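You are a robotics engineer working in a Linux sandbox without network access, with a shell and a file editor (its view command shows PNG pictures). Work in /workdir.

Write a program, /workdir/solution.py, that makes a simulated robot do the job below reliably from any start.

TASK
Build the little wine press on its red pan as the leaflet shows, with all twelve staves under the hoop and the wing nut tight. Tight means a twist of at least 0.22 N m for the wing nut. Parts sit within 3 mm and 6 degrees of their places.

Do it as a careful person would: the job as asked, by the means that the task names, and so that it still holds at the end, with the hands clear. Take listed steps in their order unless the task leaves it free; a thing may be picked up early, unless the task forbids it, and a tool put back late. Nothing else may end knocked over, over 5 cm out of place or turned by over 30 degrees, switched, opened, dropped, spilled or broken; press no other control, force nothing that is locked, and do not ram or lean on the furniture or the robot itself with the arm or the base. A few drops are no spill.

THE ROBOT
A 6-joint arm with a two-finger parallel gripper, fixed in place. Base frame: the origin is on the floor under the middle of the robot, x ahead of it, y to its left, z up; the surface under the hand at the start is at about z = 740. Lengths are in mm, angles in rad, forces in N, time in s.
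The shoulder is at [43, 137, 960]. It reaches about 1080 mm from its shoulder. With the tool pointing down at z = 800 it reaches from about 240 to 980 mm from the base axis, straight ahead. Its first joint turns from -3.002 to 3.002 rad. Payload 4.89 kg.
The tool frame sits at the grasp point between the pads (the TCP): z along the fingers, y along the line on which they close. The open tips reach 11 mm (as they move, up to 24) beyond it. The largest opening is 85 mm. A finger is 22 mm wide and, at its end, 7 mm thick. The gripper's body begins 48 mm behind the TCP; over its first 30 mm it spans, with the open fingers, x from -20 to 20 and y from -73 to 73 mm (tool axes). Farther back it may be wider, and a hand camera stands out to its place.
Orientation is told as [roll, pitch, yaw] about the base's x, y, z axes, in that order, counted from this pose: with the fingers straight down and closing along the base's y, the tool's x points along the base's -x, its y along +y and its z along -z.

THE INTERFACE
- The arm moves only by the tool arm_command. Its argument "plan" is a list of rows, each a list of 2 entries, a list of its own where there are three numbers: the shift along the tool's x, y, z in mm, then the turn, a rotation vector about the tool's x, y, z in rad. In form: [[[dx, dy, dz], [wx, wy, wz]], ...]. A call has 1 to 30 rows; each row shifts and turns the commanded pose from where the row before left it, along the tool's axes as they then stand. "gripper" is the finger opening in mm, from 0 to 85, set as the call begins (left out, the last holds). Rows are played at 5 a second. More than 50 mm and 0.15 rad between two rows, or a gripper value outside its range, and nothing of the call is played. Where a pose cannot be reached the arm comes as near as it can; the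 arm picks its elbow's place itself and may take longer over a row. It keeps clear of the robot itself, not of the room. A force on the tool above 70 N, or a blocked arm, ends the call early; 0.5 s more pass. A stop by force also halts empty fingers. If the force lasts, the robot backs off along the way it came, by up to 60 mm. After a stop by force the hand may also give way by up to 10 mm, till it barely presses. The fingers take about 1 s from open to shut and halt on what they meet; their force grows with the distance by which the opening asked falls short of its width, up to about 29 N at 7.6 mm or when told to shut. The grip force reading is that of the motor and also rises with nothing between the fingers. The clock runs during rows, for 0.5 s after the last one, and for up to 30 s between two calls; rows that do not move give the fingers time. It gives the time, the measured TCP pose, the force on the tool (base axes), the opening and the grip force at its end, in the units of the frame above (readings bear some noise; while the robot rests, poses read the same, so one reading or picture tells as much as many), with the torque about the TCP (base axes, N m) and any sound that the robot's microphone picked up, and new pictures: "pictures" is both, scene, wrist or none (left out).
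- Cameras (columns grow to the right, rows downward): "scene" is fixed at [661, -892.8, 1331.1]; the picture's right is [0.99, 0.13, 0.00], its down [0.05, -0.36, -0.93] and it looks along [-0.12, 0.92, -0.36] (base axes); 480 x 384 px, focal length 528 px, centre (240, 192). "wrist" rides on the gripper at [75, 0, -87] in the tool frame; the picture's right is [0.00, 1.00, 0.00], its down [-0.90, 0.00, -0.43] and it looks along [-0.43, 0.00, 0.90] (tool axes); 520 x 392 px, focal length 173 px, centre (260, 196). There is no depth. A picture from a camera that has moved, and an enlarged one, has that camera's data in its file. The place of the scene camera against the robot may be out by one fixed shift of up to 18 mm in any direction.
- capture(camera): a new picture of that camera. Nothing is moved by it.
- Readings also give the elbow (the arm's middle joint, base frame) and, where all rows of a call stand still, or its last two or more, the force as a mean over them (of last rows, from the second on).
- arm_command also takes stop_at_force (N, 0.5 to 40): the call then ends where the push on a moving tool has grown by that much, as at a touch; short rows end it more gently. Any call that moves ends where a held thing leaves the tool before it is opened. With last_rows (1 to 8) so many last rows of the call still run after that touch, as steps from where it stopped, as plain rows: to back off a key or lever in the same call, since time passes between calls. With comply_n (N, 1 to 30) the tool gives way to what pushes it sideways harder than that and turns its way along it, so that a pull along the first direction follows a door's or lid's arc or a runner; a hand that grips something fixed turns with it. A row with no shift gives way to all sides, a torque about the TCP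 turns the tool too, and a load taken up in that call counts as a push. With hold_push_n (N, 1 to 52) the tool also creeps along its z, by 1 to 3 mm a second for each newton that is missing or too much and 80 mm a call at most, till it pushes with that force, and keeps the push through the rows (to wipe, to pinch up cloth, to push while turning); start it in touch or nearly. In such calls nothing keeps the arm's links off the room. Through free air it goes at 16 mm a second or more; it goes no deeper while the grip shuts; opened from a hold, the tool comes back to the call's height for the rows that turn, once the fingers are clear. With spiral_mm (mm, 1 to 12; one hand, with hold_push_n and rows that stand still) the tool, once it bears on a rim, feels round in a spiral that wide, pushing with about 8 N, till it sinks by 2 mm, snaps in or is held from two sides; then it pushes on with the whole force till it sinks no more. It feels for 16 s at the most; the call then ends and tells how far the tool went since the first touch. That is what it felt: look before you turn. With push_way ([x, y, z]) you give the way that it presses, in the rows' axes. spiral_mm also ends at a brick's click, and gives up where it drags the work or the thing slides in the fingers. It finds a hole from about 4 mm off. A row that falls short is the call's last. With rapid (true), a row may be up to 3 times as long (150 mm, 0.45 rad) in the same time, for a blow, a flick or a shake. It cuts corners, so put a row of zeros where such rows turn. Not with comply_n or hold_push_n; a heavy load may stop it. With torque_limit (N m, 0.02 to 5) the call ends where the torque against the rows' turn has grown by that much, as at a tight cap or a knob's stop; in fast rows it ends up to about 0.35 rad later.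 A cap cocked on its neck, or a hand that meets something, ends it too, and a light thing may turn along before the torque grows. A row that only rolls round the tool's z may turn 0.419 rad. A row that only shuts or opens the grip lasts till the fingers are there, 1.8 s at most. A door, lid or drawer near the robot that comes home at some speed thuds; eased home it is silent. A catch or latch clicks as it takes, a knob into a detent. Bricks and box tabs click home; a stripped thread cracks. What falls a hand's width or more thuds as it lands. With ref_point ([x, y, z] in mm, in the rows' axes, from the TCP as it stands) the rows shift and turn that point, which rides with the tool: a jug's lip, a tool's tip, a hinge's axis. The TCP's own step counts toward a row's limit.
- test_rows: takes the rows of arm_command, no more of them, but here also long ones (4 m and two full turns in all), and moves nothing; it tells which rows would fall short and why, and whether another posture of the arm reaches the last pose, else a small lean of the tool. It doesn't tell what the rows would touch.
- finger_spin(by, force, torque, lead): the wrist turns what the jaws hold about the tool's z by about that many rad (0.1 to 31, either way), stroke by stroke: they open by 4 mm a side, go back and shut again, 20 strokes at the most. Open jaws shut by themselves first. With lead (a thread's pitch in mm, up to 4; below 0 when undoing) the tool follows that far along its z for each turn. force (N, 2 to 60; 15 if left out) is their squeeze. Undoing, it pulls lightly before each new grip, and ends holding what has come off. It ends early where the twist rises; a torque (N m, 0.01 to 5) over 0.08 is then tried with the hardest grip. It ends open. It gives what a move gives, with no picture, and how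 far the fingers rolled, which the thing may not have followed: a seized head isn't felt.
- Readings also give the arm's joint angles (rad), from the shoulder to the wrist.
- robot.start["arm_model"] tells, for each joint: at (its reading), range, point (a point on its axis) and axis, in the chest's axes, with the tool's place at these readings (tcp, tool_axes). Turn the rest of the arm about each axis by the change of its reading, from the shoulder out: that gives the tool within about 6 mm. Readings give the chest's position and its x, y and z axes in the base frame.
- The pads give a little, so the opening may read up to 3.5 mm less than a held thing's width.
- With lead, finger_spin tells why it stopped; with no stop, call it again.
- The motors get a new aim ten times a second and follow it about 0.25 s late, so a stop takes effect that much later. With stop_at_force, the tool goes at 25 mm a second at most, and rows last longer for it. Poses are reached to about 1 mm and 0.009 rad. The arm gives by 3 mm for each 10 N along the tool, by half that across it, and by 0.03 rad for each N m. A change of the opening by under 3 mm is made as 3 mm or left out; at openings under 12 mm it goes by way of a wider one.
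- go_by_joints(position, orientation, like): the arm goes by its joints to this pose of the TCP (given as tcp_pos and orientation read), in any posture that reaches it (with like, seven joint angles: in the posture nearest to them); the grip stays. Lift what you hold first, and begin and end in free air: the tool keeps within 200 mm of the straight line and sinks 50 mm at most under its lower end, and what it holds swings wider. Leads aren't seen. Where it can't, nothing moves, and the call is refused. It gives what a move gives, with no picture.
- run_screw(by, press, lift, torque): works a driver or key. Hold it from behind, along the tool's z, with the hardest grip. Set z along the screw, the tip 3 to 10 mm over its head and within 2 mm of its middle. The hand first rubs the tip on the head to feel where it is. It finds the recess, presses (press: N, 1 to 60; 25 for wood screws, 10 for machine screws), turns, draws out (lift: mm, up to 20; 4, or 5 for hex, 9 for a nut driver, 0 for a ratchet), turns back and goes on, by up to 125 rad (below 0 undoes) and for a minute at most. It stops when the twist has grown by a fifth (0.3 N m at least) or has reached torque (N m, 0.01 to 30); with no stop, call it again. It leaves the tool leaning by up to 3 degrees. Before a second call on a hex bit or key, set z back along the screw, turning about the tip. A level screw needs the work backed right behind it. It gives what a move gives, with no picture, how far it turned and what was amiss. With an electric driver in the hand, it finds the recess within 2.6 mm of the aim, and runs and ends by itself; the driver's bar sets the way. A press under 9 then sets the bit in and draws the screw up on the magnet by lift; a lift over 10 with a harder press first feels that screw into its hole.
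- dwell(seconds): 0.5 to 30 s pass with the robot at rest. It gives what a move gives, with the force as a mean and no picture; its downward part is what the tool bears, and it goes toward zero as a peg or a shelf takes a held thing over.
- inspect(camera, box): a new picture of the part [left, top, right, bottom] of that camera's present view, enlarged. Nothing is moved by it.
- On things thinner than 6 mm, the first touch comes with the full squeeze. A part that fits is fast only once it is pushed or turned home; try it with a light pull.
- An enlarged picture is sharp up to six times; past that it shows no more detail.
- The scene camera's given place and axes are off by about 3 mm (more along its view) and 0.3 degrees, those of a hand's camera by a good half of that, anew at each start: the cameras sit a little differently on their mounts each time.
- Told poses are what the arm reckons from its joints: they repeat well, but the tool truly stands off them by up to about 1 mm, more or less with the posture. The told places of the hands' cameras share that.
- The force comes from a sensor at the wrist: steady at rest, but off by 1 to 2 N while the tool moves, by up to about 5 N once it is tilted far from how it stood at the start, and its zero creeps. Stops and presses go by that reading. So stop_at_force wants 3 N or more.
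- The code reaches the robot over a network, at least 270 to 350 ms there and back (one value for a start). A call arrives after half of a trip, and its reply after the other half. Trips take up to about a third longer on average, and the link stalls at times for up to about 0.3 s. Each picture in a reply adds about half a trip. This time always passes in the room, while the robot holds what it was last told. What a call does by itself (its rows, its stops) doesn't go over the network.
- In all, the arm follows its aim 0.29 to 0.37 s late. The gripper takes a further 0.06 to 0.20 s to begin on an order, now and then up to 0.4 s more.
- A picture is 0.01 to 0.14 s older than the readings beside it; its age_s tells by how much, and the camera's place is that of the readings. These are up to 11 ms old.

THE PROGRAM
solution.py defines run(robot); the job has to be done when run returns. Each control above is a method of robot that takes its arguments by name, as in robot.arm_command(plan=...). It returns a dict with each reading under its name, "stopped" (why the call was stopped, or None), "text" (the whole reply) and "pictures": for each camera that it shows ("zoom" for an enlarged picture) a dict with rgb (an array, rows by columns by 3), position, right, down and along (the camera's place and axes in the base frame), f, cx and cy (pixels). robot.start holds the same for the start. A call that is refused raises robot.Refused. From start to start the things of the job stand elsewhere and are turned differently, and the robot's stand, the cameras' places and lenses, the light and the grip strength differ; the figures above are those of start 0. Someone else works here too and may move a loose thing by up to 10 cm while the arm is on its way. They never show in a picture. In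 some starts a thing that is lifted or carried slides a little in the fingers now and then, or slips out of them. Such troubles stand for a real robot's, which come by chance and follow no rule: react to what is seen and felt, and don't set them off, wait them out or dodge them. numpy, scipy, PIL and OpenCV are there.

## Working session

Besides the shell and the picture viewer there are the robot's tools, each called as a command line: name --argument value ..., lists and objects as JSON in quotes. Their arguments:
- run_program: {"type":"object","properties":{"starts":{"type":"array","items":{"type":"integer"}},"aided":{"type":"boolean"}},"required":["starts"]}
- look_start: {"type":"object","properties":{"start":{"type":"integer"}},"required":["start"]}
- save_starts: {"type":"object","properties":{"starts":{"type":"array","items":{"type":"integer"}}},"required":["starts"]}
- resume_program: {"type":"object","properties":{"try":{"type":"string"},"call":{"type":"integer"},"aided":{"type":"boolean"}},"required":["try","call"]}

Start 0 reads:
time: 0.0
tcp_pos: [499.1, 190.5, 1110.0]
orientation: [0.0, -0.002, 0.0]
ft_force: [0.0, 0.0, 0.0]
moment: [0.0, 0.0, 0.0]
finger_gap: 85.1
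grip_force: 0.1
joint angles: [0.126, -0.073, 0.0, 1.726, 1.653, 1.571, 0.126]
elbow: [28.0, 2.9, 1383.9]
chest position: [-0.0, 0.2, 960.0]
chest axes: [[1.0, 0.0, 0.0], [0.0, 1.0, 0.0], [0.0, 0.0, 1.0]]
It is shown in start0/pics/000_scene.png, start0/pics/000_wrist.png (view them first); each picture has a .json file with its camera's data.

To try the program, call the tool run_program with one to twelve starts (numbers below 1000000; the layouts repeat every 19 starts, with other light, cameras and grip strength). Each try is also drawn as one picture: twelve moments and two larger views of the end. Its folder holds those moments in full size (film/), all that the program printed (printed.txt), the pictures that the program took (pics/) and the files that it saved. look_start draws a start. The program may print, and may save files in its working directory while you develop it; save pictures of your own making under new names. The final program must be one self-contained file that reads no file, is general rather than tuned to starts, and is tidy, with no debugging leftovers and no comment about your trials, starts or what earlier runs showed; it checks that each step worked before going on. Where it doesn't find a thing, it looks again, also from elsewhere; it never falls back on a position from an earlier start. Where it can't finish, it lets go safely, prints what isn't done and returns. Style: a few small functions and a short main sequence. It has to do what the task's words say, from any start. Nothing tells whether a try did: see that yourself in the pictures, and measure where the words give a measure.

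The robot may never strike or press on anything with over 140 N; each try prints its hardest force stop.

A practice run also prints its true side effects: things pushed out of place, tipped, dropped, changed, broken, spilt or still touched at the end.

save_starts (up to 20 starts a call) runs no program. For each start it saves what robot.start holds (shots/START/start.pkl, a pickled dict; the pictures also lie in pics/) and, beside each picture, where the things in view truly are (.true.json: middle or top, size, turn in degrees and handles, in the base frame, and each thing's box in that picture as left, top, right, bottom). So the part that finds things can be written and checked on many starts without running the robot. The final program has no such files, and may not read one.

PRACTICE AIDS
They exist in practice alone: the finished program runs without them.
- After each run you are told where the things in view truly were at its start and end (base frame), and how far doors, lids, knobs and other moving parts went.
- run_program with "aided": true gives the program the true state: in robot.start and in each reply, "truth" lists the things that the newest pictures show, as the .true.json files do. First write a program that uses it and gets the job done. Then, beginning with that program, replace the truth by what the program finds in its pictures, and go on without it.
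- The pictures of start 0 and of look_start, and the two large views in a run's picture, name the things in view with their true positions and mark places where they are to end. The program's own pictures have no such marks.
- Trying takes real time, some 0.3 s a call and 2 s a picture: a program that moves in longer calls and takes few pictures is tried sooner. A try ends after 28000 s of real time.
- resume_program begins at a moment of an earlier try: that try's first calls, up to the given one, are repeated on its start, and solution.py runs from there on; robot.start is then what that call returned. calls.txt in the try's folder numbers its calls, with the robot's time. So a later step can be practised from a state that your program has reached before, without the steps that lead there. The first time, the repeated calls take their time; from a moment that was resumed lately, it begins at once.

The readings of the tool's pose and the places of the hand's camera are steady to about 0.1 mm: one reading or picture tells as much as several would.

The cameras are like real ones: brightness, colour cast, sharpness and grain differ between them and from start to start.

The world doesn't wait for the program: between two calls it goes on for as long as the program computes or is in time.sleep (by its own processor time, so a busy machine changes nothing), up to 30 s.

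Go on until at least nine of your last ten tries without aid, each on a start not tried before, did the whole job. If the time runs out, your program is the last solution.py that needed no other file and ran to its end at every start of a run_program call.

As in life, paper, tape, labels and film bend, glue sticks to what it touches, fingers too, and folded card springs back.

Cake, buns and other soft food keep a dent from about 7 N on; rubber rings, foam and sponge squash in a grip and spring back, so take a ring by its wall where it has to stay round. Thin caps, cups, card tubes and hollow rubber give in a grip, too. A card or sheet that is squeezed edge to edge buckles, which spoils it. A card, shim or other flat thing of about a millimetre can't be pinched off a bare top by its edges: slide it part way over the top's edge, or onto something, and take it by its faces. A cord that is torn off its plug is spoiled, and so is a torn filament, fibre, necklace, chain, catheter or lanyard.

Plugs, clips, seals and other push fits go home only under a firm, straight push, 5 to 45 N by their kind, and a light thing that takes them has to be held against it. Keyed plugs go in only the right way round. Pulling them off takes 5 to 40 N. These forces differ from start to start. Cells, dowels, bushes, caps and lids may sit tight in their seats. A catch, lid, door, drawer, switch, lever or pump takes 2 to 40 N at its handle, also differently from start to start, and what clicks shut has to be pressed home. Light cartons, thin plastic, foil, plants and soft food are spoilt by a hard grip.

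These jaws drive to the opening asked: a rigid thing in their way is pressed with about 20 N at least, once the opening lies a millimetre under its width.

```bash
cd /workdir; ls -laR . | head -50; cat start0/pics/*.json; nproc; free -g
```

```text
.:
total 16
drwxr-xr-x  4 agent agent 4096 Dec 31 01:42 .
drwxr-xr-x 22 root  root  4096 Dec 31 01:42 ..
drwxr-xr-x  2 agent agent 4096 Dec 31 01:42 pics
drwxr-xr-x  3 agent agent 4096 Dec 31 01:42 start0

./pics:
total 8
drwxr-xr-x 2 agent agent 4096 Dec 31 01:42 .
drwxr-xr-x 4 agent agent 4096 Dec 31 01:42 ..

./start0:
total 12
drwxr-xr-x 3 agent agent 4096 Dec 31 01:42 .
drwxr-xr-x 4 agent agent 4096 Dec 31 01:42 ..
drwxr-xr-x 2 agent agent 4096 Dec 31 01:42 pics

./start0/pics:
total 708
drwxr-xr-x 2 agent agent   4096 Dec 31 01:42 .
drwxr-xr-x 3 agent agent   4096 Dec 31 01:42 ..
-rw-r--r-- 1 agent agent    196 Jan  1  1970 000_scene.json
-rw-r--r-- 1 agent agent 348260 Jan  1  1970 000_scene.png
-rw-r--r-- 1 agent agent    192 Jan  1  1970 000_wrist.json
-rw-r--r-- 1 agent agent 354073 Jan  1  1970 000_wrist.png
{"position": [661.0, -892.8, 1331.1], "right": [0.9912, 0.1321, 0.0], "down": [0.0476, -0.3575, -0.9327], "along": [-0.1232, 0.9245, -0.3606], "f": 527.5, "cx": 240.0, "cy": 192.0, "age_s": 0.018}{"position": [424.0, 190.8, 1196.0], "right": [-0.0006, 1.0, -0.0015], "down": [0.902, 0.0013, 0.4317], "along": [0.4317, -0.0011, -0.902], "f": 172.7, "cx": 260.0, "cy": 196.0, "age_s": 0.02}2
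               total        used        free      shared  buff/cache   available
Mem:               3           0           3           0           0           3
Swap:              0           0           0
```

View /workdir/start0/pics/000_scene.png

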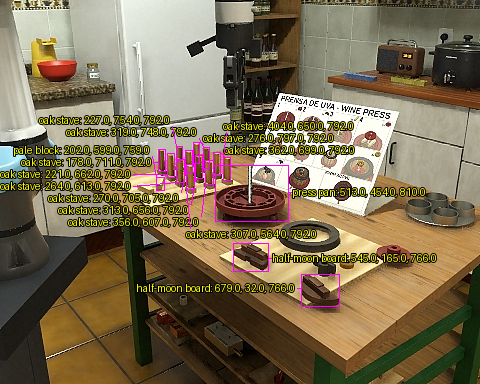

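View /workdir/start0/pics/000_wrist.png

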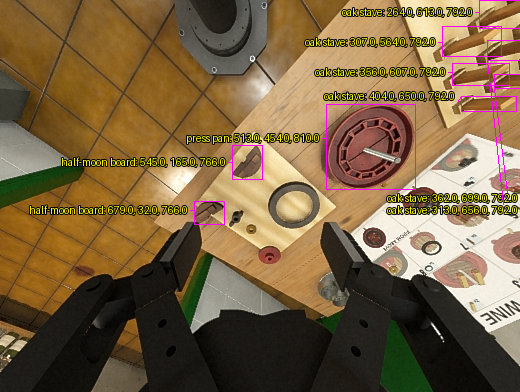

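save_starts --starts '[0,1,2,3,4,5,6,7,8,9,10,11,12,13,14,15,16,17,18]'

```text
shots/0: start.pkl, pics/000_scene.true.json, pics/000_wrist.true.json
shots/1: start.pkl, pics/000_scene.true.json, pics/000_wrist.true.json
shots/2: start.pkl, pics/000_scene.true.json, pics/000_wrist.true.json
shots/3: start.pkl, pics/000_scene.true.json, pics/000_wrist.true.json
shots/4: start.pkl, pics/000_scene.true.json, pics/000_wrist.true.json
shots/5: start.pkl, pics/000_scene.true.json, pics/000_wrist.true.json
shots/6: start.pkl, pics/000_scene.true.json, pics/000_wrist.true.json
shots/7: start.pkl, pics/000_scene.true.json, pics/000_wrist.true.json
shots/8: start.pkl, pics/000_scene.true.json, pics/000_wrist.true.json
shots/9: start.pkl, pics/000_scene.true.json, pics/000_wrist.true.json
shots/10: start.pkl, pics/000_scene.true.json, pics/000_wrist.true.json
shots/11: start.pkl, pics/000_scene.true.json, pics/000_wrist.true.json
shots/12: start.pkl, pics/000_scene.true.json, pics/000_wrist.true.json
shots/13: start.pkl, pics/000_scene.true.json, pics/000_wrist.true.json
shots/14: start.pkl, pics/000_scene.true.json, pics/000_wrist.true.json
shots/15: start.pkl, pics/000_scene.true.json, pics/000_wrist.true.json
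shots/16: start.pkl, pics/000_scene.true.json, pics/000_wrist.true.json
shots/17: start.pkl, pics/000_scene.true.json, pics/000_wrist.true.json
shots/18: start.pkl, pics/000_scene.true.json, pics/000_wrist.true.json
```

look_start --start 1

```text
time: 0.0
tcp_pos: [277.6, -495.2, 1125.3]
orientation: [0.0, 0.0, 0.0]
ft_force: [0.0, 0.0, 0.0]
moment: [0.0, 0.0, 0.0]
finger_gap: 85.2
grip_force: 0.0
joint angles: [-1.407, 0.075, 0.0, 1.538, 1.613, 1.571, -1.407]
elbow: [72.1, -30.9, 1384.1]
chest position: [0.0, 0.0, 960.2]
chest axes: [[1.0, -0.0002, 0.0], [0.0002, 1.0, 0.0], [0.0, 0.0, 1.0]]
pictures: runs/002_start1/pics/000_scene.png, runs/002_start1/pics/000_wrist.png
```

```bash
cd /workdir; ls -R shots/0 runs; cat shots/0/pics/000_scene.true.json; echo; cat shots/0/pics/000_wrist.true.json; python3 -c "
import pickle
s=pickle.load(open('shots/0/start.pkl','rb'))
for k,v in s.items():
    if k=='pictures':
        for c,p in v.items(): print(c,{a:(b if a!='rgb' else b.shape) for a,b in p.items()})
    else: print(k,v)
"; python3 -V; pip list 2>/dev/null
```

```text
runs:
002_start1

runs/002_start1:
pics

runs/002_start1/pics:
000_scene.json
000_scene.png
000_wrist.json
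000_wrist.png

shots/0:
pics
start.pkl

shots/0/pics:
000_scene.json
000_scene.png
000_scene.true.json
000_wrist.json
000_wrist.png
000_wrist.true.json
{"time_s": 0.0, "things": [{"name": "press pan", "centre": [513.0, 454.0, 810.0], "size": [194.0, 224.0, 141.0], "yaw": 129.0, "tilt": 0, "foot_top_z": [740.0, 881.0], "box": [215, 165, 288, 221]}, {"name": "oak stave", "centre": [276.0, 797.0, 792.0], "size": [24.0, 12.0, 85.0], "yaw": -49.0, "tilt": 0, "foot_top_z": [750.0, 835.0], "box": [193, 142, 199, 163]}, {"name": "oak stave", "centre": [319.0, 748.0, 792.0], "size": [24.0, 12.0, 85.0], "yaw": -49.0, "tilt": 0, "foot_top_z": [750.0, 835.0], "box": [203, 147, 209, 168]}, {"name": "oak stave", "centre": [362.0, 699.0, 792.0], "size": [24.0, 12.0, 85.0], "yaw": -49.0, "tilt": 0, "foot_top_z": [750.0, 835.0], "box": [213, 152, 220, 175]}, {"name": "oak stave", "centre": [404.0, 650.0, 792.0], "size": [24.0, 12.0, 85.0], "yaw": -49.0, "tilt": 0, "foot_top_z": [750.0, 835.0], "box": [223, 157, 230, 180]}, {"name": "oak stave", "centre": [227.0, 754.0, 792.0], "size": [24.0, 12.0, 85.0], "yaw": -49.0, "tilt": 0, "foot_top_z": [750.0, 835.0], "box": [176, 146, 182, 160]}, {"name": "oak stave", "centre": [270.0, 705.0, 792.0], "size": [24.0, 12.0, 85.0], "yaw": -49.0, "tilt": 0, "foot_top_z": [750.0, 835.0], "box": [185, 150, 192, 172]}, {"name": "oak stave", "centre": [313.0, 656.0, 792.0], "size": [24.0, 12.0, 85.0], "yaw": -49.0, "tilt": 0, "foot_top_z": [750.0, 835.0], "box": [195, 155, 202, 178]}, {"name": "oak stave", "centre": [356.0, 607.0, 792.0], "size": [24.0, 12.0, 85.0], "yaw": -49.0, "tilt": 0, "foot_top_z": [750.0, 835.0], "box": [205, 160, 213, 184]}, {"name": "oak stave", "centre": [178.0, 711.0, 792.0], "size": [24.0, 12.0, 85.0], "yaw": -49.0, "tilt": 0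, "foot_top_z": [750.0, 835.0], "box": [158, 149, 165, 171]}, {"name": "oak stave", "centre": [221.0, 662.0, 792.0], "size": [24.0, 12.0, 85.0], "yaw": -49.0, "tilt": 0, "foot_top_z": [750.0, 835.0], "box": [167, 153, 174, 177]}, {"name": "oak stave", "centre": [264.0, 613.0, 792.0], "size": [24.0, 12.0, 85.0], "yaw": -49.0, "tilt": 0, "foot_top_z": [750.0, 835.0], "box": [176, 159, 184, 182]}, {"name": "oak stave", "centre": [307.0, 564.0, 792.0], "size": [24.0, 12.0, 85.0], "yaw": -49.0, "tilt": 0, "foot_top_z": [750.0, 835.0], "box": [186, 164, 194, 189]}, {"name": "half-moon board", "centre": [545.0, 165.0, 766.0], "size": [97.0, 46.0, 32.0], "yaw": -41.0, "tilt": 0, "foot_top_z": [750.0, 782.0], "box": [233, 243, 268, 271]}, {"name": "pale block", "centre": [202.0, 599.0, 759.0], "size": [18.0, 66.0, 18.0], "yaw": -171.0, "tilt": 0, "foot_top_z": [750.0, 768.0], "box": [156, 177, 164, 190]}, {"name": "half-moon board", "centre": [679.0, 32.0, 766.0], "size": [97.0, 46.0, 32.0], "yaw": 125.0, "tilt": 0, "foot_top_z": [750.0, 782.0], "box": [301, 274, 339, 306]}]}
{"time_s": 0.0, "things": [{"name": "press pan", "centre": [513.0, 454.0, 810.0], "size": [194.0, 224.0, 141.0], "yaw": 129.0, "tilt": 0, "foot_top_z": [740.0, 881.0], "box": [326, 104, 415, 189]}, {"name": "oak stave", "centre": [276.0, 797.0, 792.0], "size": [24.0, 12.0, 85.0], "yaw": -49.0, "tilt": 0, "foot_top_z": [750.0, 835.0]}, {"name": "oak stave", "centre": [319.0, 748.0, 792.0], "size": [24.0, 12.0, 85.0], "yaw": -49.0, "tilt": 0, "foot_top_z": [750.0, 835.0]}, {"name": "oak stave", "centre": [362.0, 699.0, 792.0], "size": [24.0, 12.0, 85.0], "yaw": -49.0, "tilt": 0, "foot_top_z": [750.0, 835.0], "box": [494, 74, 520, 88]}, {"name": "oak stave", "centre": [404.0, 650.0, 792.0], "size": [24.0, 12.0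, 85.0], "yaw": -49.0, "tilt": 0, "foot_top_z": [750.0, 835.0], "box": [461, 96, 516, 111]}, {"name": "oak stave", "centre": [227.0, 754.0, 792.0], "size": [24.0, 12.0, 85.0], "yaw": -49.0, "tilt": 0, "foot_top_z": [750.0, 835.0]}, {"name": "oak stave", "centre": [270.0, 705.0, 792.0], "size": [24.0, 12.0, 85.0], "yaw": -49.0, "tilt": 0, "foot_top_z": [750.0, 835.0]}, {"name": "oak stave", "centre": [313.0, 656.0, 792.0], "size": [24.0, 12.0, 85.0], "yaw": -49.0, "tilt": 0, "foot_top_z": [750.0, 835.0], "box": [487, 40, 520, 60]}, {"name": "oak stave", "centre": [356.0, 607.0, 792.0], "size": [24.0, 12.0, 85.0], "yaw": -49.0, "tilt": 0, "foot_top_z": [750.0, 835.0], "box": [452, 63, 509, 85]}, {"name": "oak stave", "centre": [178.0, 711.0, 792.0], "size": [24.0, 12.0, 85.0], "yaw": -49.0, "tilt": 0, "foot_top_z": [750.0, 835.0]}, {"name": "oak stave", "centre": [221.0, 662.0, 792.0], "size": [24.0, 12.0, 85.0], "yaw": -49.0, "tilt": 0, "foot_top_z": [750.0, 835.0]}, {"name": "oak stave", "centre": [264.0, 613.0, 792.0], "size": [24.0, 12.0, 85.0], "yaw": -49.0, "tilt": 0, "foot_top_z": [750.0, 835.0], "box": [479, 0, 520, 28]}, {"name": "oak stave", "centre": [307.0, 564.0, 792.0], "size": [24.0, 12.0, 85.0], "yaw": -49.0, "tilt": 0, "foot_top_z": [750.0, 835.0], "box": [442, 26, 501, 56]}, {"name": "half-moon board", "centre": [545.0, 165.0, 766.0], "size": [97.0, 46.0, 32.0], "yaw": -41.0, "tilt": 0, "foot_top_z": [750.0, 782.0], "box": [232, 145, 262, 179]}, {"name": "pale block", "centre": [202.0, 599.0, 759.0], "size": [18.0, 66.0, 18.0], "yaw": -171.0, "tilt": 0, "foot_top_z": [750.0, 768.0]}, {"name": "half-moon board", "centre": [679.0, 32.0, 766.0], "size": [97.0, 46.0, 32.0], "yaw": 125.0, "tilt": 0, "foot_top_z": [750.0, 782.0], "box": [194, 201, 224, 224]}]}stopped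 None
text time: 0.0
tcp_pos: [499.1, 190.5, 1110.0]
orientation: [0.0, -0.002, 0.0]
ft_force: [0.0, 0.0, 0.0]
moment: [0.0, 0.0, 0.0]
finger_gap: 85.1
grip_force: 0.1
joint angles: [0.126, -0.073, 0.0, 1.726, 1.653, 1.571, 0.126]
elbow: [28.0, 2.9, 1383.9]
chest position: [-0.0, 0.2, 960.0]
chest axes: [[1.0, 0.0, 0.0], [0.0, 1.0, 0.0], [0.0, 0.0, 1.0]]
time 0.0
tcp_pos [499.1, 190.5, 1110.0]
orientation [0.0, -0.002, 0.0]
ft_force [0.0, 0.0, 0.0]
moment [0.0, 0.0, 0.0]
finger_gap 85.1
grip_force 0.1
joint angles [0.126, -0.073, 0.0, 1.726, 1.653, 1.571, 0.126]
elbow [28.0, 2.9, 1383.9]
chest position [-0.0, 0.2, 960.0]
chest axes [[1.0, 0.0, 0.0], [0.0, 1.0, 0.0], [0.0, 0.0, 1.0]]
scene {'position': array([ 661. , -892.8, 1331.1]), 'right': array([0.9912, 0.1321, 0.    ]), 'down': array([ 0.0476, -0.3575, -0.9327]), 'along': array([-0.1232,  0.9245, -0.3606]), 'f': 527.5, 'cx': 240.0, 'cy': 192.0, 'age_s': 0.018, 'rgb': (384, 480, 3)}
wrist {'position': array([ 424. ,  190.8, 1196. ]), 'right': array([-6.0e-04,  1.0e+00, -1.5e-03]), 'down': array([0.902 , 0.0013, 0.4317]), 'along': array([ 0.4317, -0.0011, -0.902 ]), 'f': 172.7, 'cx': 260.0, 'cy': 196.0, 'age_s': 0.02, 'rgb': (392, 520, 3)}
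arm_model {'at': [0.12566, -0.07418, 0.0, 1.72613, 1.65318, 1.57097, 0.12479], 'range': [[-2.96706, 2.96706], [-1.65806, 1.95477], [0.0, 0.0], [0.03491, 2.86234], [-1.15192, 4.76475], [-2.96706, 2.96706], [-3.05433, 3.05433]], 'point': [[60.0, 0.0, 0.0], [42.7, 136.9, 0.0], [42.7, 136.9, 0.0], [27.9, 3.0, 423.8], [415.5, 52.0, 392.0], [399.6, 178.0, 392.0], [498.9, 190.5, 292.2]], 'axis': [[0.0, 0.0, 1.0], [-0.1254, 0.9921, 0.0], [0.0, 0.0, 0.0], [-0.1254, 0.9921, 0.0], [0.1254, -0.9921, 0.0], [-0.9921, -0.1254, -0.0011], [0.0012, -0.0001, -1.0]], 'slides': [False, False, False, False, False, False, False], 'tcp': [499.1, 190.5, 150.1], 'tool_axes': [[-1.0, -0.0008, -0.0012], [-0.0008, 1.0, -0.0001], [0.0012, -0.0001, -1.0]]}
Python 3.13.15
```

View /workdir/runs/002_start1/pics/000_scene.png

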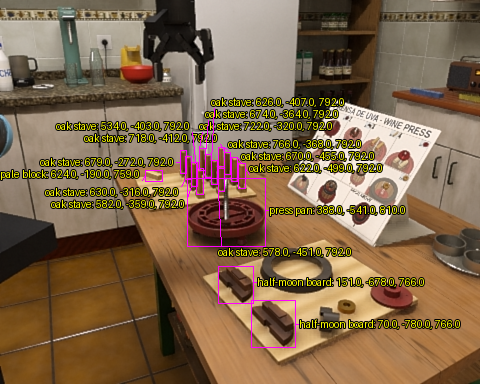

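View /workdir/runs/002_start1/pics/000_wrist.png

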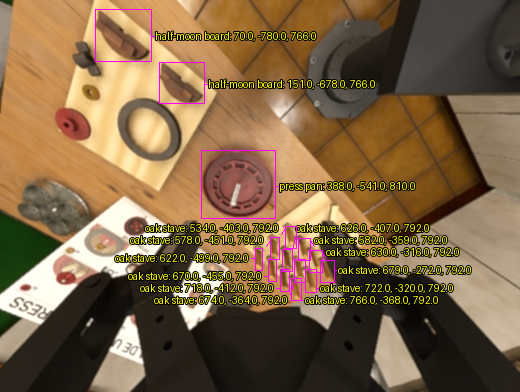

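```bash
cd /workdir; mkdir -p tmp; python3 -c "
import pickle,numpy as np,cv2,json
W=[];S=[]
for i in range(19):
    s=pickle.load(open(f'shots/{i}/start.pkl','rb'))
    w=s['pictures']['wrist']['rgb'].copy(); c=s['pictures']['scene']['rgb'].copy()
    cv2.putText(w,str(i),(5,380),0,1,(255,255,0),2);cv2.putText(c,str(i),(5,380),0,1,(255,255,0),2)
    W.append(w);S.append(c)
    t=json.load(open(f'shots/{i}/pics/000_scene.true.json'))['things']+json.load(open(f'shots/{i}/pics/000_wrist.true.json'))['things']
    pan=[x for x in t if x['name']=='press pan'][0]
    print(i,s['tcp_pos'],s['orientation'],s['joint angles'],s['chest position'],pan['centre'],pan['yaw'],pan['size'],s['pictures']['wrist']['f'],s['pictures']['scene']['position'], set(x['name'] for x in t))
W.append(W[0]*0);S.append(S[0]*0)
for n,L in (('W',W),('S',S)):
  for h in (0,1):
    LL=L[h*12:(h+1)*12]
    m=np.vstack([np.hstack(LL[r*4:(r+1)*4]) for r in range(len(LL)//4)])
    cv2.imwrite(f'tmp/{n}{h}.png',m[...,::-1])
"
```

```text
0 [499.1, 190.5, 1110.0] [0.0, -0.002, 0.0] [0.126, -0.073, 0.0, 1.726, 1.653, 1.571, 0.126] [-0.0, 0.2, 960.0] [513.0, 454.0, 810.0] 129.0 [194.0, 224.0, 141.0] 172.7 [ 661.  -892.8 1331.1] {'half-moon board', 'oak stave', 'press pan', 'pale block'}
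1 [277.6, -495.2, 1125.3] [0.0, 0.0, 0.0] [-1.407, 0.075, 0.0, 1.538, 1.613, 1.571, -1.407] [0.0, 0.0, 960.2] [388.0, -541.0, 810.0] 143.0 [194.0, 224.0, 141.0] 172.7 [-507.9 -940.5 1245.8] {'half-moon board', 'oak stave', 'press pan', 'pale block'}
2 [558.8, 47.7, 1146.1] [0.0, -0.002, 0.0] [-0.176, -0.023, 0.0, 1.585, 1.564, 1.571, -0.175] [-0.0, 0.0, 960.0] [627.0, -148.0, 810.0] 96.0 [194.0, 224.0, 141.0] 172.7 [  196.7 -1259.2  1479.6] {'half-moon board', 'oak stave', 'press pan', 'pale block'}
3 [260.5, 506.0, 1142.0] [0.0, 0.0, 0.0] [0.944, 0.084, 0.0, 1.485, 1.571, 1.571, 0.946] [-0.0, -0.0, 959.9] [524.0, 483.0, 810.0] -133.0 [194.0, 224.0, 141.0] 172.7 [-300.   954.2 1169.2] {'half-moon board', 'oak stave', 'press pan', 'pale block'}
4 [497.8, -378.9, 1122.1] [0.0, 0.0, 0.0] [-0.946, 0.169, 0.0, 1.44, 1.609, 1.571, -0.948] [0.0, 0.0, 960.0] [279.0, -452.0, 810.0] 122.0 [194.0, 224.0, 141.0] 172.7 [-643.7 -776.  1264.6] {'half-moon board', 'oak stave', 'press pan', 'pale block'}
5 [275.4, 380.8, 1076.7] [0.0, 0.0, 0.0] [0.745, -0.168, 0.0, 1.894, 1.726, 1.571, 0.744] [-0.1, 0.1, 960.0] [541.0, 371.0, 810.0] -67.0 [194.0, 224.0, 141.0] 172.7 [-340.5  666.3 1208.9] {'half-moon board', 'oak stave', 'press pan', 'pale block'}
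6 [446.7, -438.1, 1076.2] [0.0, 0.0, 0.0] [-1.079, 0.192, 0.0, 1.531, 1.723, 1.571, -1.079] [0.0, -0.3, 959.9] [626.0, -182.0, 810.0] -97.0 [194.0, 224.0, 141.0] 172.7 [  276.6 -1105.9  1185.6] {'half-moon board', 'oak stave', 'press pan', 'pale block'}
7 [494.6, 361.6, 1157.4] [0.0, 0.0, 0.0] [0.454, 0.136, 0.0, 1.388, 1.524, 1.571, 0.454] [-0.1, -0.1, 960.1] [516.0, 462.0, 810.0] 126.0 [194.0, 224.0, 141.0] 172.7 [-801.8  403.  1189.4] {'half-moon board', 'oak stave', 'press pan', 'pale block'}
8 [503.3, 320.5, 1063.4] [0.002, 0.002, 0.0] [0.377, 0.11, 0.0, 1.658, 1.766, 1.569, 0.377] [-0.1, 0.0, 960.0] [487.0, 458.0, 810.0] 88.0 [194.0, 224.0, 141.0] 172.7 [-702.7  995.2 1169.1] {'half-moon board', 'oak stave', 'press pan', 'pale block'}
9 [435.9, 400.6, 1110.6] [0.0, 0.0, 0.0] [0.571, 0.098, 0.0, 1.55, 1.648, 1.571, 0.571] [0.1, 0.2, 960.1] [595.0, -16.0, 810.0] -76.0 [194.0, 224.0, 141.0] 172.7 [ 510.2  952.3 1136.6] {'half-moon board', 'oak stave', 'press pan', 'pale block'}
10 [511.2, -150.4, 1064.2] [0.0, -0.002, 0.0] [-0.607, -0.066, 0.0, 1.838, 1.772, 1.571, -0.607] [0.0, 0.1, 959.9] [698.0, -170.0, 810.0] -33.0 [194.0, 224.0, 141.0] 172.7 [ 177.4  573.5 1356.6] {'half-moon board', 'oak stave', 'press pan', 'pale block'}
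11 [333.9, -278.3, 1164.4] [0.0, 0.0, 0.0] [-1.143, -0.295, 0.0, 1.765, 1.47, 1.571, -1.143] [0.0, -0.0, 960.0] [469.0, -487.0, 810.0] -125.0 [194.0, 224.0, 141.0] 172.7 [ 568.9  482.1 1181.8] {'half-moon board', 'oak stave', 'press pan', 'pale block'}
12 [435.6, 186.8, 1152.6] [0.002, 0.0, 0.0] [0.136, -0.223, 0.0, 1.742, 1.518, 1.569, 0.136] [-0.2, 0.1, 959.9] [606.0, -224.0, 810.0] -22.0 [194.0, 224.0, 141.0] 172.7 [ 867.2  632.  1214.8] {'half-moon board', 'oak stave', 'press pan', 'pale block'}
13 [555.2, -206.2, 1091.0] [0.0, 0.0, 0.0] [-0.646, 0.072, 0.0, 1.628, 1.702, 1.571, -0.648] [0.0, -0.3, 960.0] [623.0, -300.0, 810.0] -54.0 [194.0, 224.0, 141.0] 172.7 [-356.4 -548.4 1170.5] {'half-moon board', 'oak stave', 'press pan', 'pale block'}
14 [293.5, 369.4, 1118.2] [0.0, 0.0, 0.002] [0.695, -0.178, 0.0, 1.796, 1.616, 1.571, 0.695] [-0.1, 0.1, 960.0] [579.0, 330.0, 810.0] 63.0 [194.0, 224.0, 141.0] 172.7 [ 662.1 -653.7 1187.2] {'half-moon board', 'oak stave', 'press pan', 'pale block'}
15 [440.5, -245.0, 1073.5] [0.0, 0.0, 0.002] [-0.873, -0.127, 0.0, 1.868, 1.74, 1.571, -0.874] [-0.2, -0.0, 960.1] [665.0, -71.0, 810.0] -120.0 [194.0, 224.0, 141.0] 172.7 [ 436.   848.5 1288.7] {'half-moon board', 'oak stave', 'press pan', 'pale block'}
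16 [41.7, 542.5, 1098.2] [0.0, -0.002, 0.0] [1.356, 0.086, 0.0, 1.595, 1.682, 1.573, 1.356] [0.1, 0.1, 959.7] [513.0, 485.0, 810.0] -46.0 [194.0, 224.0, 141.0] 172.7 [-674.3 1030.9 1157.6] {'half-moon board', 'oak stave', 'press pan', 'pale block'}
17 [475.7, 165.6, 1131.8] [0.0, 0.0, 0.0] [0.075, -0.154, 0.0, 1.74, 1.587, 1.571, 0.075] [-0.1, -0.0, 960.1] [393.0, 445.0, 810.0] -36.0 [194.0, 224.0, 141.0] 172.7 [ 986.5 -280.8 1263.1] {'half-moon board', 'oak stave', 'press pan', 'pale block'}
18 [27.4, -584.7, 1105.4] [0.0, 0.0, 0.0] [-1.857, 0.188, 0.0, 1.459, 1.646, 1.571, -1.857] [-0.1, -0.0, 960.1] [344.0, -512.0, 810.0] 19.0 [194.0, 224.0, 141.0] 172.7 [ 761.6  357.6 1140.8] {'half-moon board', 'oak stave', 'press pan', 'pale block'}
```

View /workdir/tmp/W0.png

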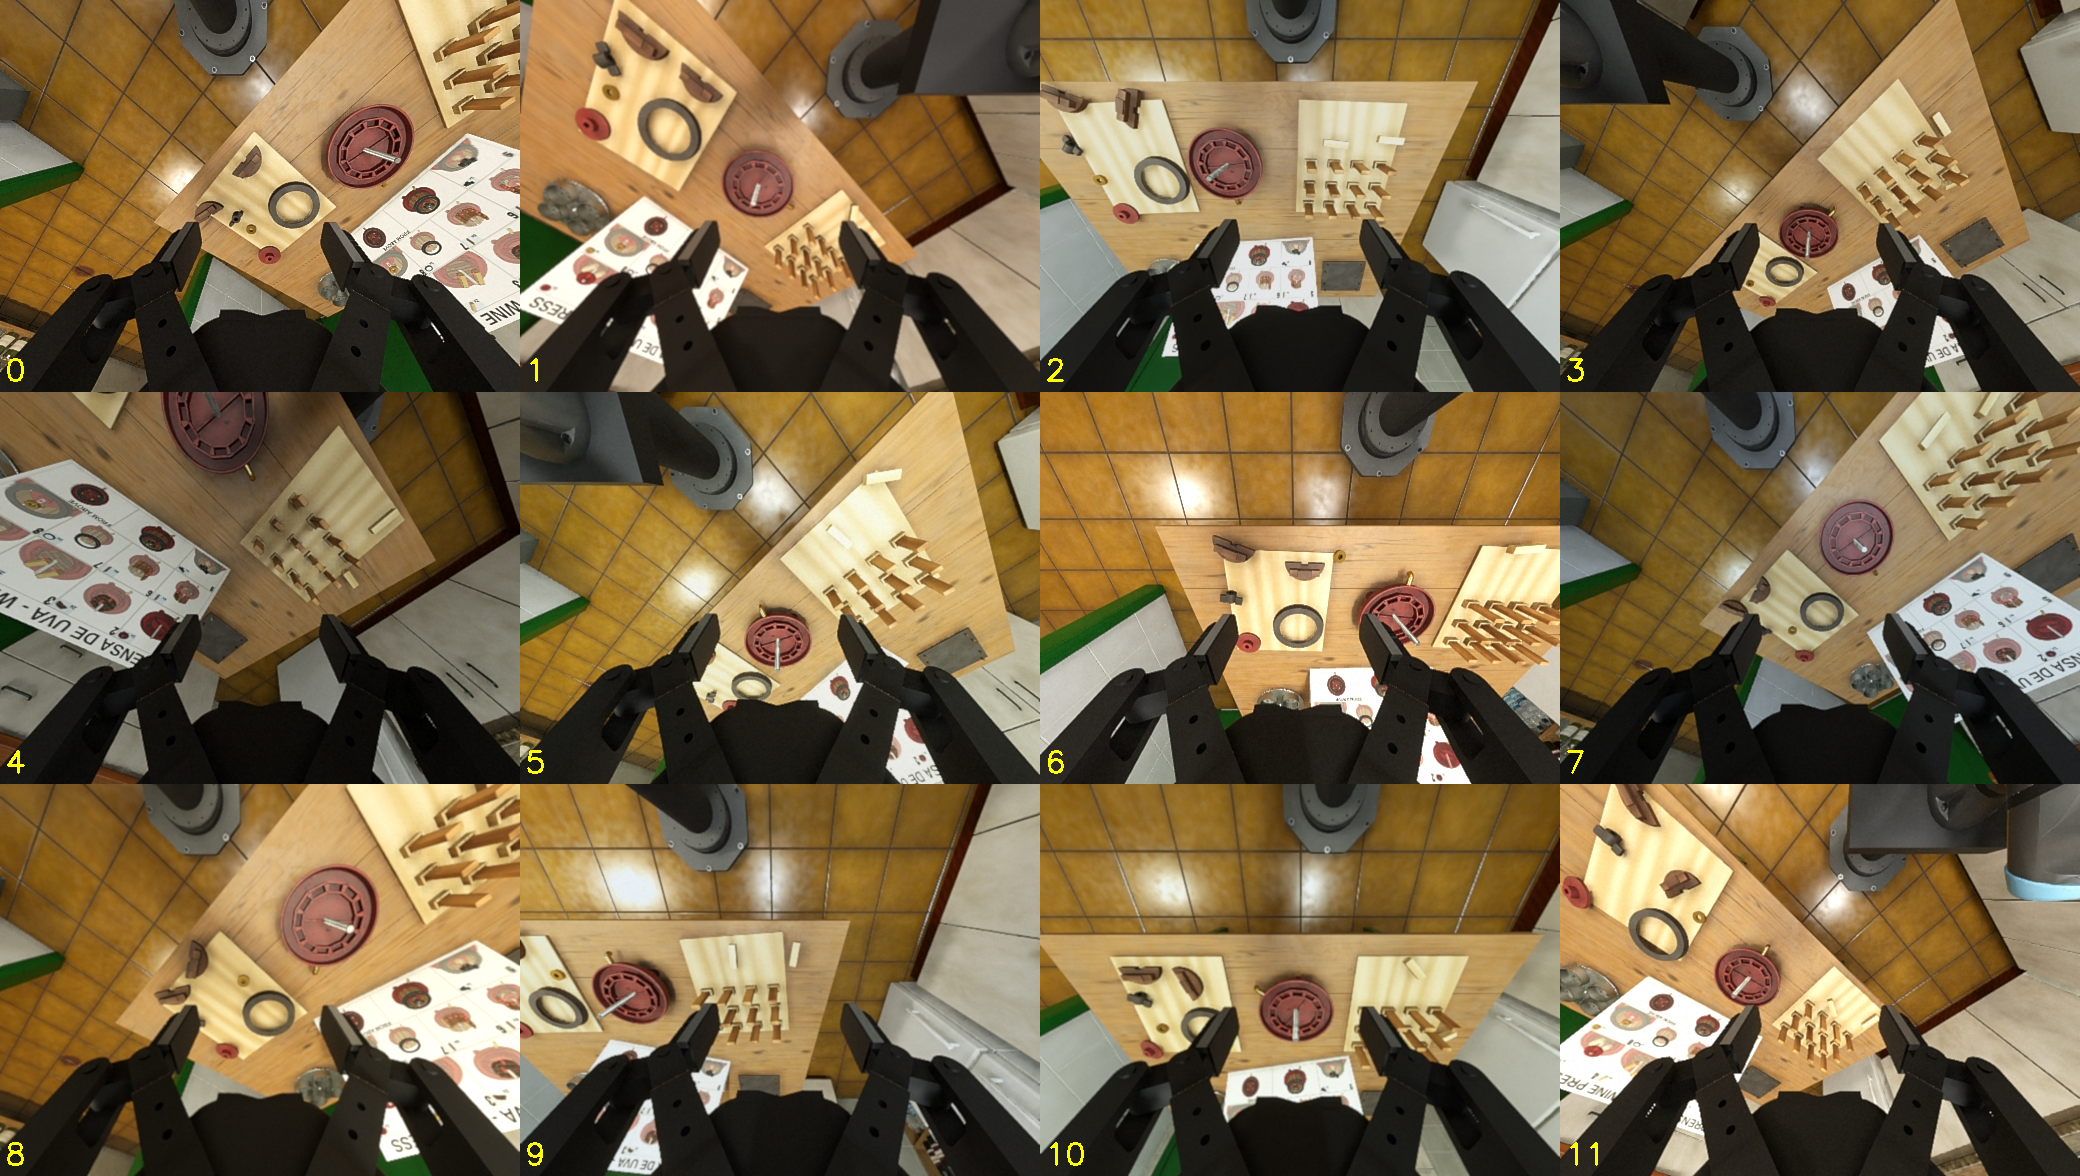

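View /workdir/tmp/S0.png

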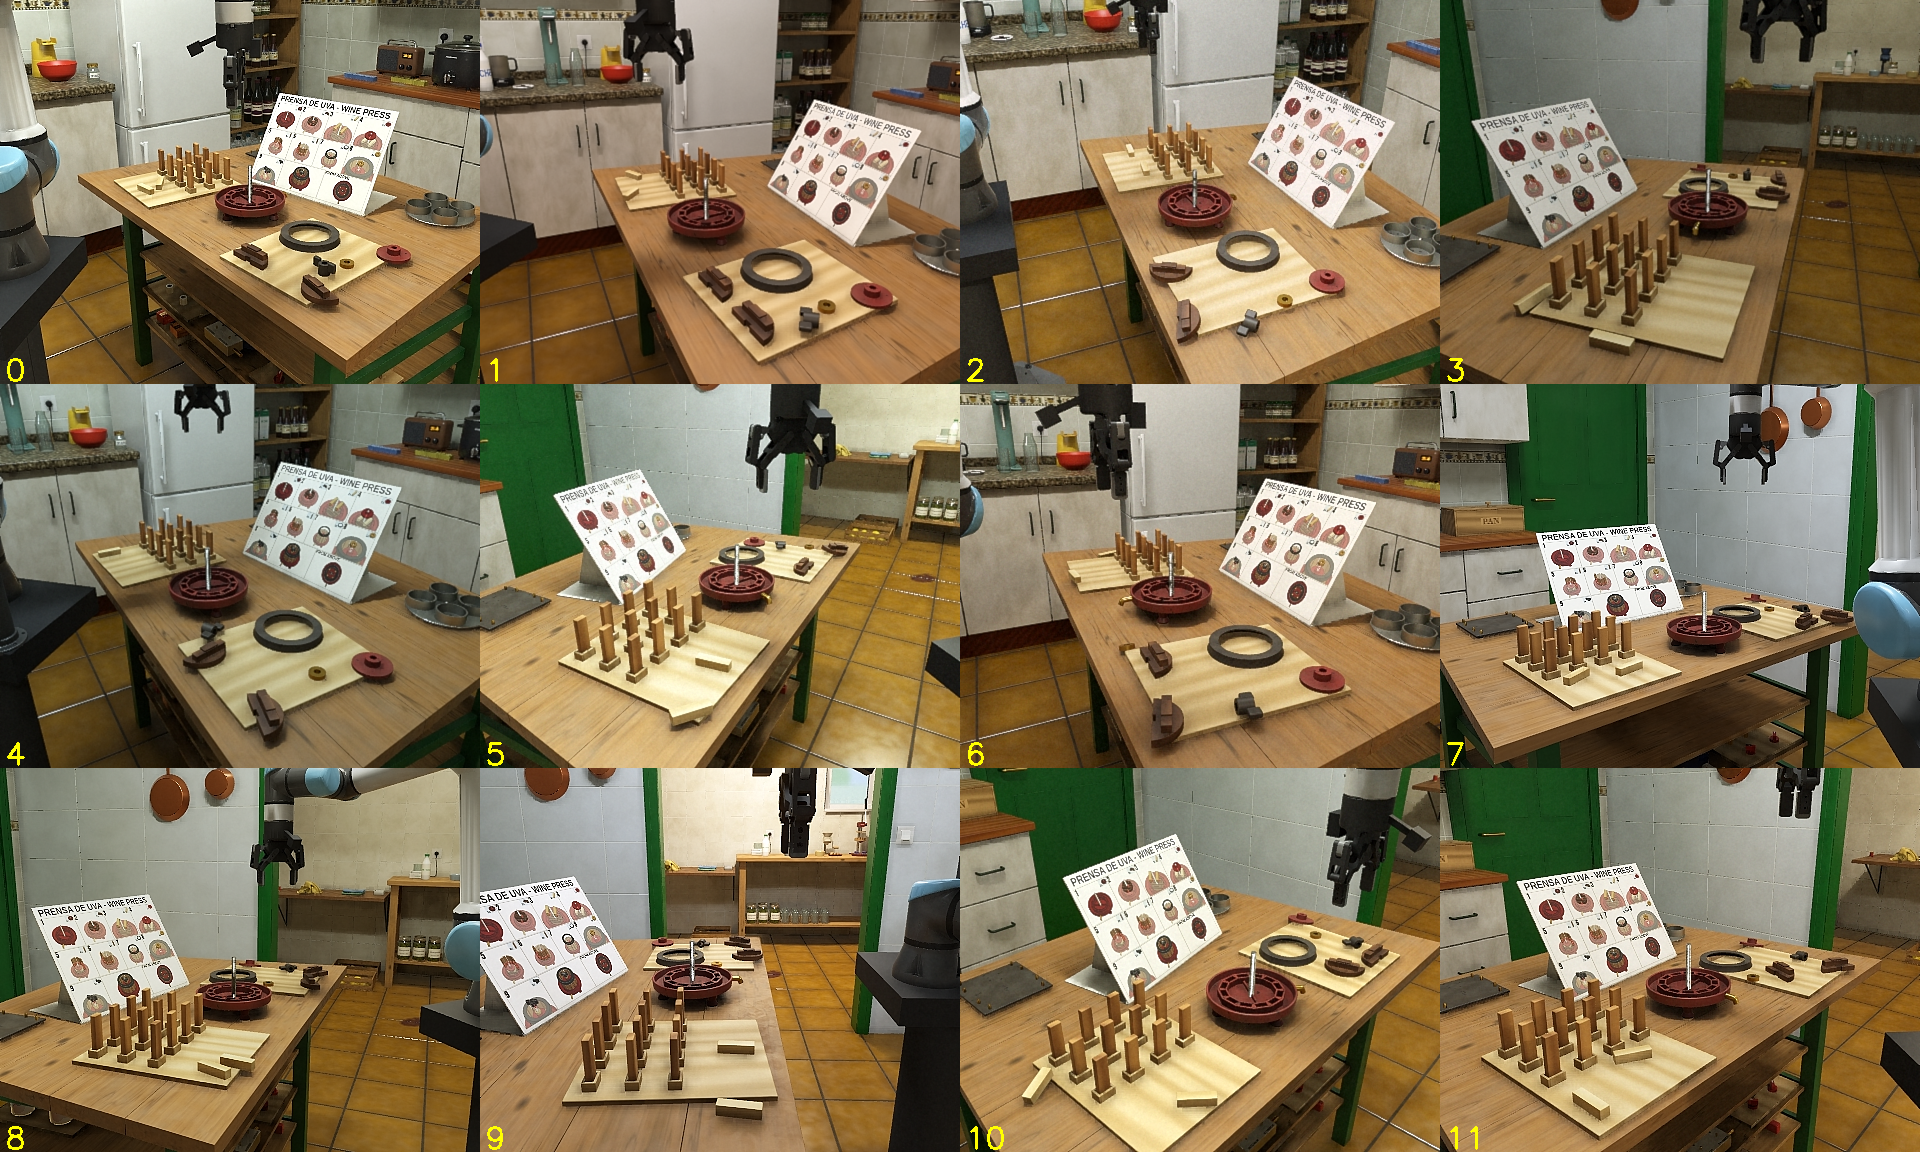

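```bash
cd /workdir; cat > solution.py <<'EOF'
import numpy as np
from PIL import Image
def run(robot):
    print(robot.start.get('truth'))
    for i,b in enumerate([[95,135,225,240],[95,140,160,195],[155,138,220,193],[100,180,165,235],[155,178,220,233]]):
        r=robot.inspect(camera='scene',box=b)
        print(r['text'])
        print({k:(v if k!='rgb' else v.shape) for k,v in r['pictures']['zoom'].items()})
EOF
```

```text
(no output)
```

run_program --starts '[7]' --aided true

```text
start 7: the program ran to its end; ended at 3 s after 5 calls; force stops 0; side effects: none; picture: runs/003_start7/film.png
truly, at the start (base frame, mm): press pan middle [516.0, 462.0, 810.0], turned 126.0 degrees; oak stave middle [320.0, 859.0, 792.0], turned -44.0 degrees; oak stave middle [367.0, 814.0, 792.0], turned -44.0 degrees; oak stave middle [414.0, 769.0, 792.0], turned -44.0 degrees; oak stave middle [460.0, 723.0, 792.0], turned -44.0 degrees; oak stave middle [275.0, 813.0, 792.0], turned -44.0 degrees; oak stave middle [322.0, 767.0, 792.0], turned -44.0 degrees; oak stave middle [368.0, 722.0, 792.0], turned -44.0 degrees; oak stave middle [415.0, 677.0, 792.0], turned -44.0 degrees; oak stave middle [230.0, 766.0, 792.0], turned -44.0 degrees; oak stave middle [277.0, 721.0, 792.0], turned -44.0 degrees; oak stave middle [323.0, 675.0, 792.0], turned -44.0 degrees; oak stave middle [370.0, 630.0, 792.0], turned -44.0 degrees; half-moon board middle [666.0, 176.0, 766.0], turned -32.0 degrees; pale block middle [220.0, 708.0, 759.0], turned -114.0 degrees; half-moon board middle [722.0, 80.0, 766.0], turned 62.0 degrees
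truly, at the end (base frame, mm): press pan middle [516.0, 462.0, 810.0], turned 126.0 degrees; oak stave middle [320.0, 859.0, 792.0], turned -44.0 degrees; oak stave middle [367.0, 814.0, 792.0], turned -44.0 degrees; oak stave middle [414.0, 769.0, 792.0], turned -44.0 degrees; oak stave middle [460.0, 723.0, 792.0], turned -44.0 degrees; oak stave middle [275.0, 813.0, 792.0], turned -44.0 degrees; oak stave middle [322.0, 767.0, 792.0], turned -44.0 degrees; oak stave middle [368.0, 722.0, 792.0], turned -44.0 degrees; oak stave middle [415.0, 677.0, 792.0], turned -44.0 degrees; oak stave middle [230.0, 766.0, 792.0], turned -44.0 degrees; oak stave middle [277.0, 721.0, 792.0], turned -44.0 degrees; oak stave middle [323.0, 675.0, 792.0], turned -44.0 degrees; oak stave middle [370.0, 630.0, 792.0], turned -44.0 degrees; half-moon board middle [666.0, 176.0, 766.0], turned -32.0 degrees; pale block middle [220.0, 708.0, 759.0], turned -114.0 degrees; half-moon board middle [722.0, 80.0, 766.0], turned 62.0 degrees
, {'name': 'oak stave', 'centre': [230.0, 766.0, 792.0], 'size': [24.0, 12.0, 85.0], 'yaw': -44.0, 'tilt': 0, 'foot_top_z': [750.0, 835.0]}, {'name': 'oak stave', 'centre': [277.0, 721.0, 792.0], 'size': [24.0, 12.0, 85.0], 'yaw': -44.0, 'tilt': 0, 'foot_top_z': [750.0, 835.0]}, {'name': 'oak stave', 'centre': [323.0, 675.0, 792.0], 'size': [24.0, 12.0, 85.0], 'yaw': -44.0, 'tilt': 0, 'foot_top_z': [750.0, 835.0]}, {'name': 'oak stave', 'centre': [370.0, 630.0, 792.0], 'size': [24.0, 12.0, 85.0], 'yaw': -44.0, 'tilt': 0, 'foot_top_z': [750.0, 835.0]}, {'name': 'half-moon board', 'centre': [666.0, 176.0, 766.0], 'size': [97.0, 46.0, 32.0], 'yaw': -32.0, 'tilt': 0, 'foot_top_z': [750.0, 782.0]}, {'name': 'pale block', 'centre': [220.0, 708.0, 759.0], 'size':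 [18.0, 66.0, 18.0], 'yaw': -114.0, 'tilt': 0, 'foot_top_z': [750.0, 768.0]}, {'name': 'half-moon board', 'centre': [722.0, 80.0, 766.0], 'size': [97.0, 46.0, 32.0], 'yaw': 62.0, 'tilt': 0, 'foot_top_z': [750.0, 782.0]}]
3.66 times; it has an f, cx and cy of its own
{'position': array([-801.8,  403. , 1189.4]), 'right': array([ 0.0829, -0.9966,  0.    ]), 'down': array([-0.1991, -0.0166, -0.9798]), 'along': array([ 0.9765,  0.0812, -0.1998]), 'f': 1929.2, 'cx': 532.6, 'cy': 208.5, 'age_s': 0.049, 'rgb': (384, 480, 3)}
6.98 times; it has an f, cx and cy of its own
{'position': array([-801.8,  403. , 1189.4]), 'right': array([ 0.0829, -0.9966,  0.    ]), 'down': array([-0.1991, -0.0166, -0.9798]), 'along': array([ 0.9765,  0.0812, -0.1998]), 'f': 3683.0, 'cx': 1025.5, 'cy': 363.1, 'age_s': 0.054, 'rgb': (384, 480, 3)}
6.98 times; it has an f, cx and cy of its own
{'position': array([-801.8,  403. , 1189.4]), 'right': array([ 0.0829, -0.9966,  0.    ]), 'down': array([-0.1991, -0.0166, -0.9798]), 'along': array([ 0.9765,  0.0812, -0.1998]), 'f': 3683.0, 'cx': 606.5, 'cy': 377.0, 'age_s': 0.05, 'rgb': (384, 480, 3)}
6.98 times; it has an f, cx and cy of its own
{'position': array([-801.8,  403. , 1189.4]), 'right': array([ 0.0829, -0.9966,  0.    ]), 'down': array([-0.1991, -0.0166, -0.9798]), 'along': array([ 0.9765,  0.0812, -0.1998]), 'f': 3683.0, 'cx': 990.5, 'cy': 83.8, 'age_s': 0.042, 'rgb': (384, 480, 3)}
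6.98 times; it has an f, cx and cy of its own
{'position': array([-801.8,  403. , 1189.4]), 'right': array([ 0.0829, -0.9966,  0.    ]), 'down': array([-0.1991, -0.0166, -0.9798]), 'along': array([ 0.9765,  0.0812, -0.1998]), 'f': 3683.0, 'cx': 606.5, 'cy': 97.7, 'age_s': 0.041, 'rgb': (384, 480, 3)}
```

```bash
cd /workdir; ls runs/003_start7 runs/003_start7/pics; python3 -c "
import cv2,numpy as np,glob
f=sorted(glob.glob('runs/003_start7/pics/*zoom*.png'));print(f)
I=[cv2.imread(x) for x in f]
m=np.vstack([np.hstack(I[1:3]),np.hstack(I[3:5])])
cv2.imwrite('tmp/a.png',cv2.resize(m,None,fx=1.6,fy=1.6,interpolation=cv2.INTER_CUBIC))
"
```

```text
runs/003_start7:
calls.txt
film
film.png
pics
printed.txt
solution.py

runs/003_start7/pics:
000_scene.json
000_scene.png
000_wrist.json
000_wrist.png
001_zoom.json
001_zoom.png
002_zoom.json
002_zoom.png
003_zoom.json
003_zoom.png
004_zoom.json
004_zoom.png
005_zoom.json
005_zoom.png
['runs/003_start7/pics/001_zoom.png', 'runs/003_start7/pics/002_zoom.png', 'runs/003_start7/pics/003_zoom.png', 'runs/003_start7/pics/004_zoom.png', 'runs/003_start7/pics/005_zoom.png']
```

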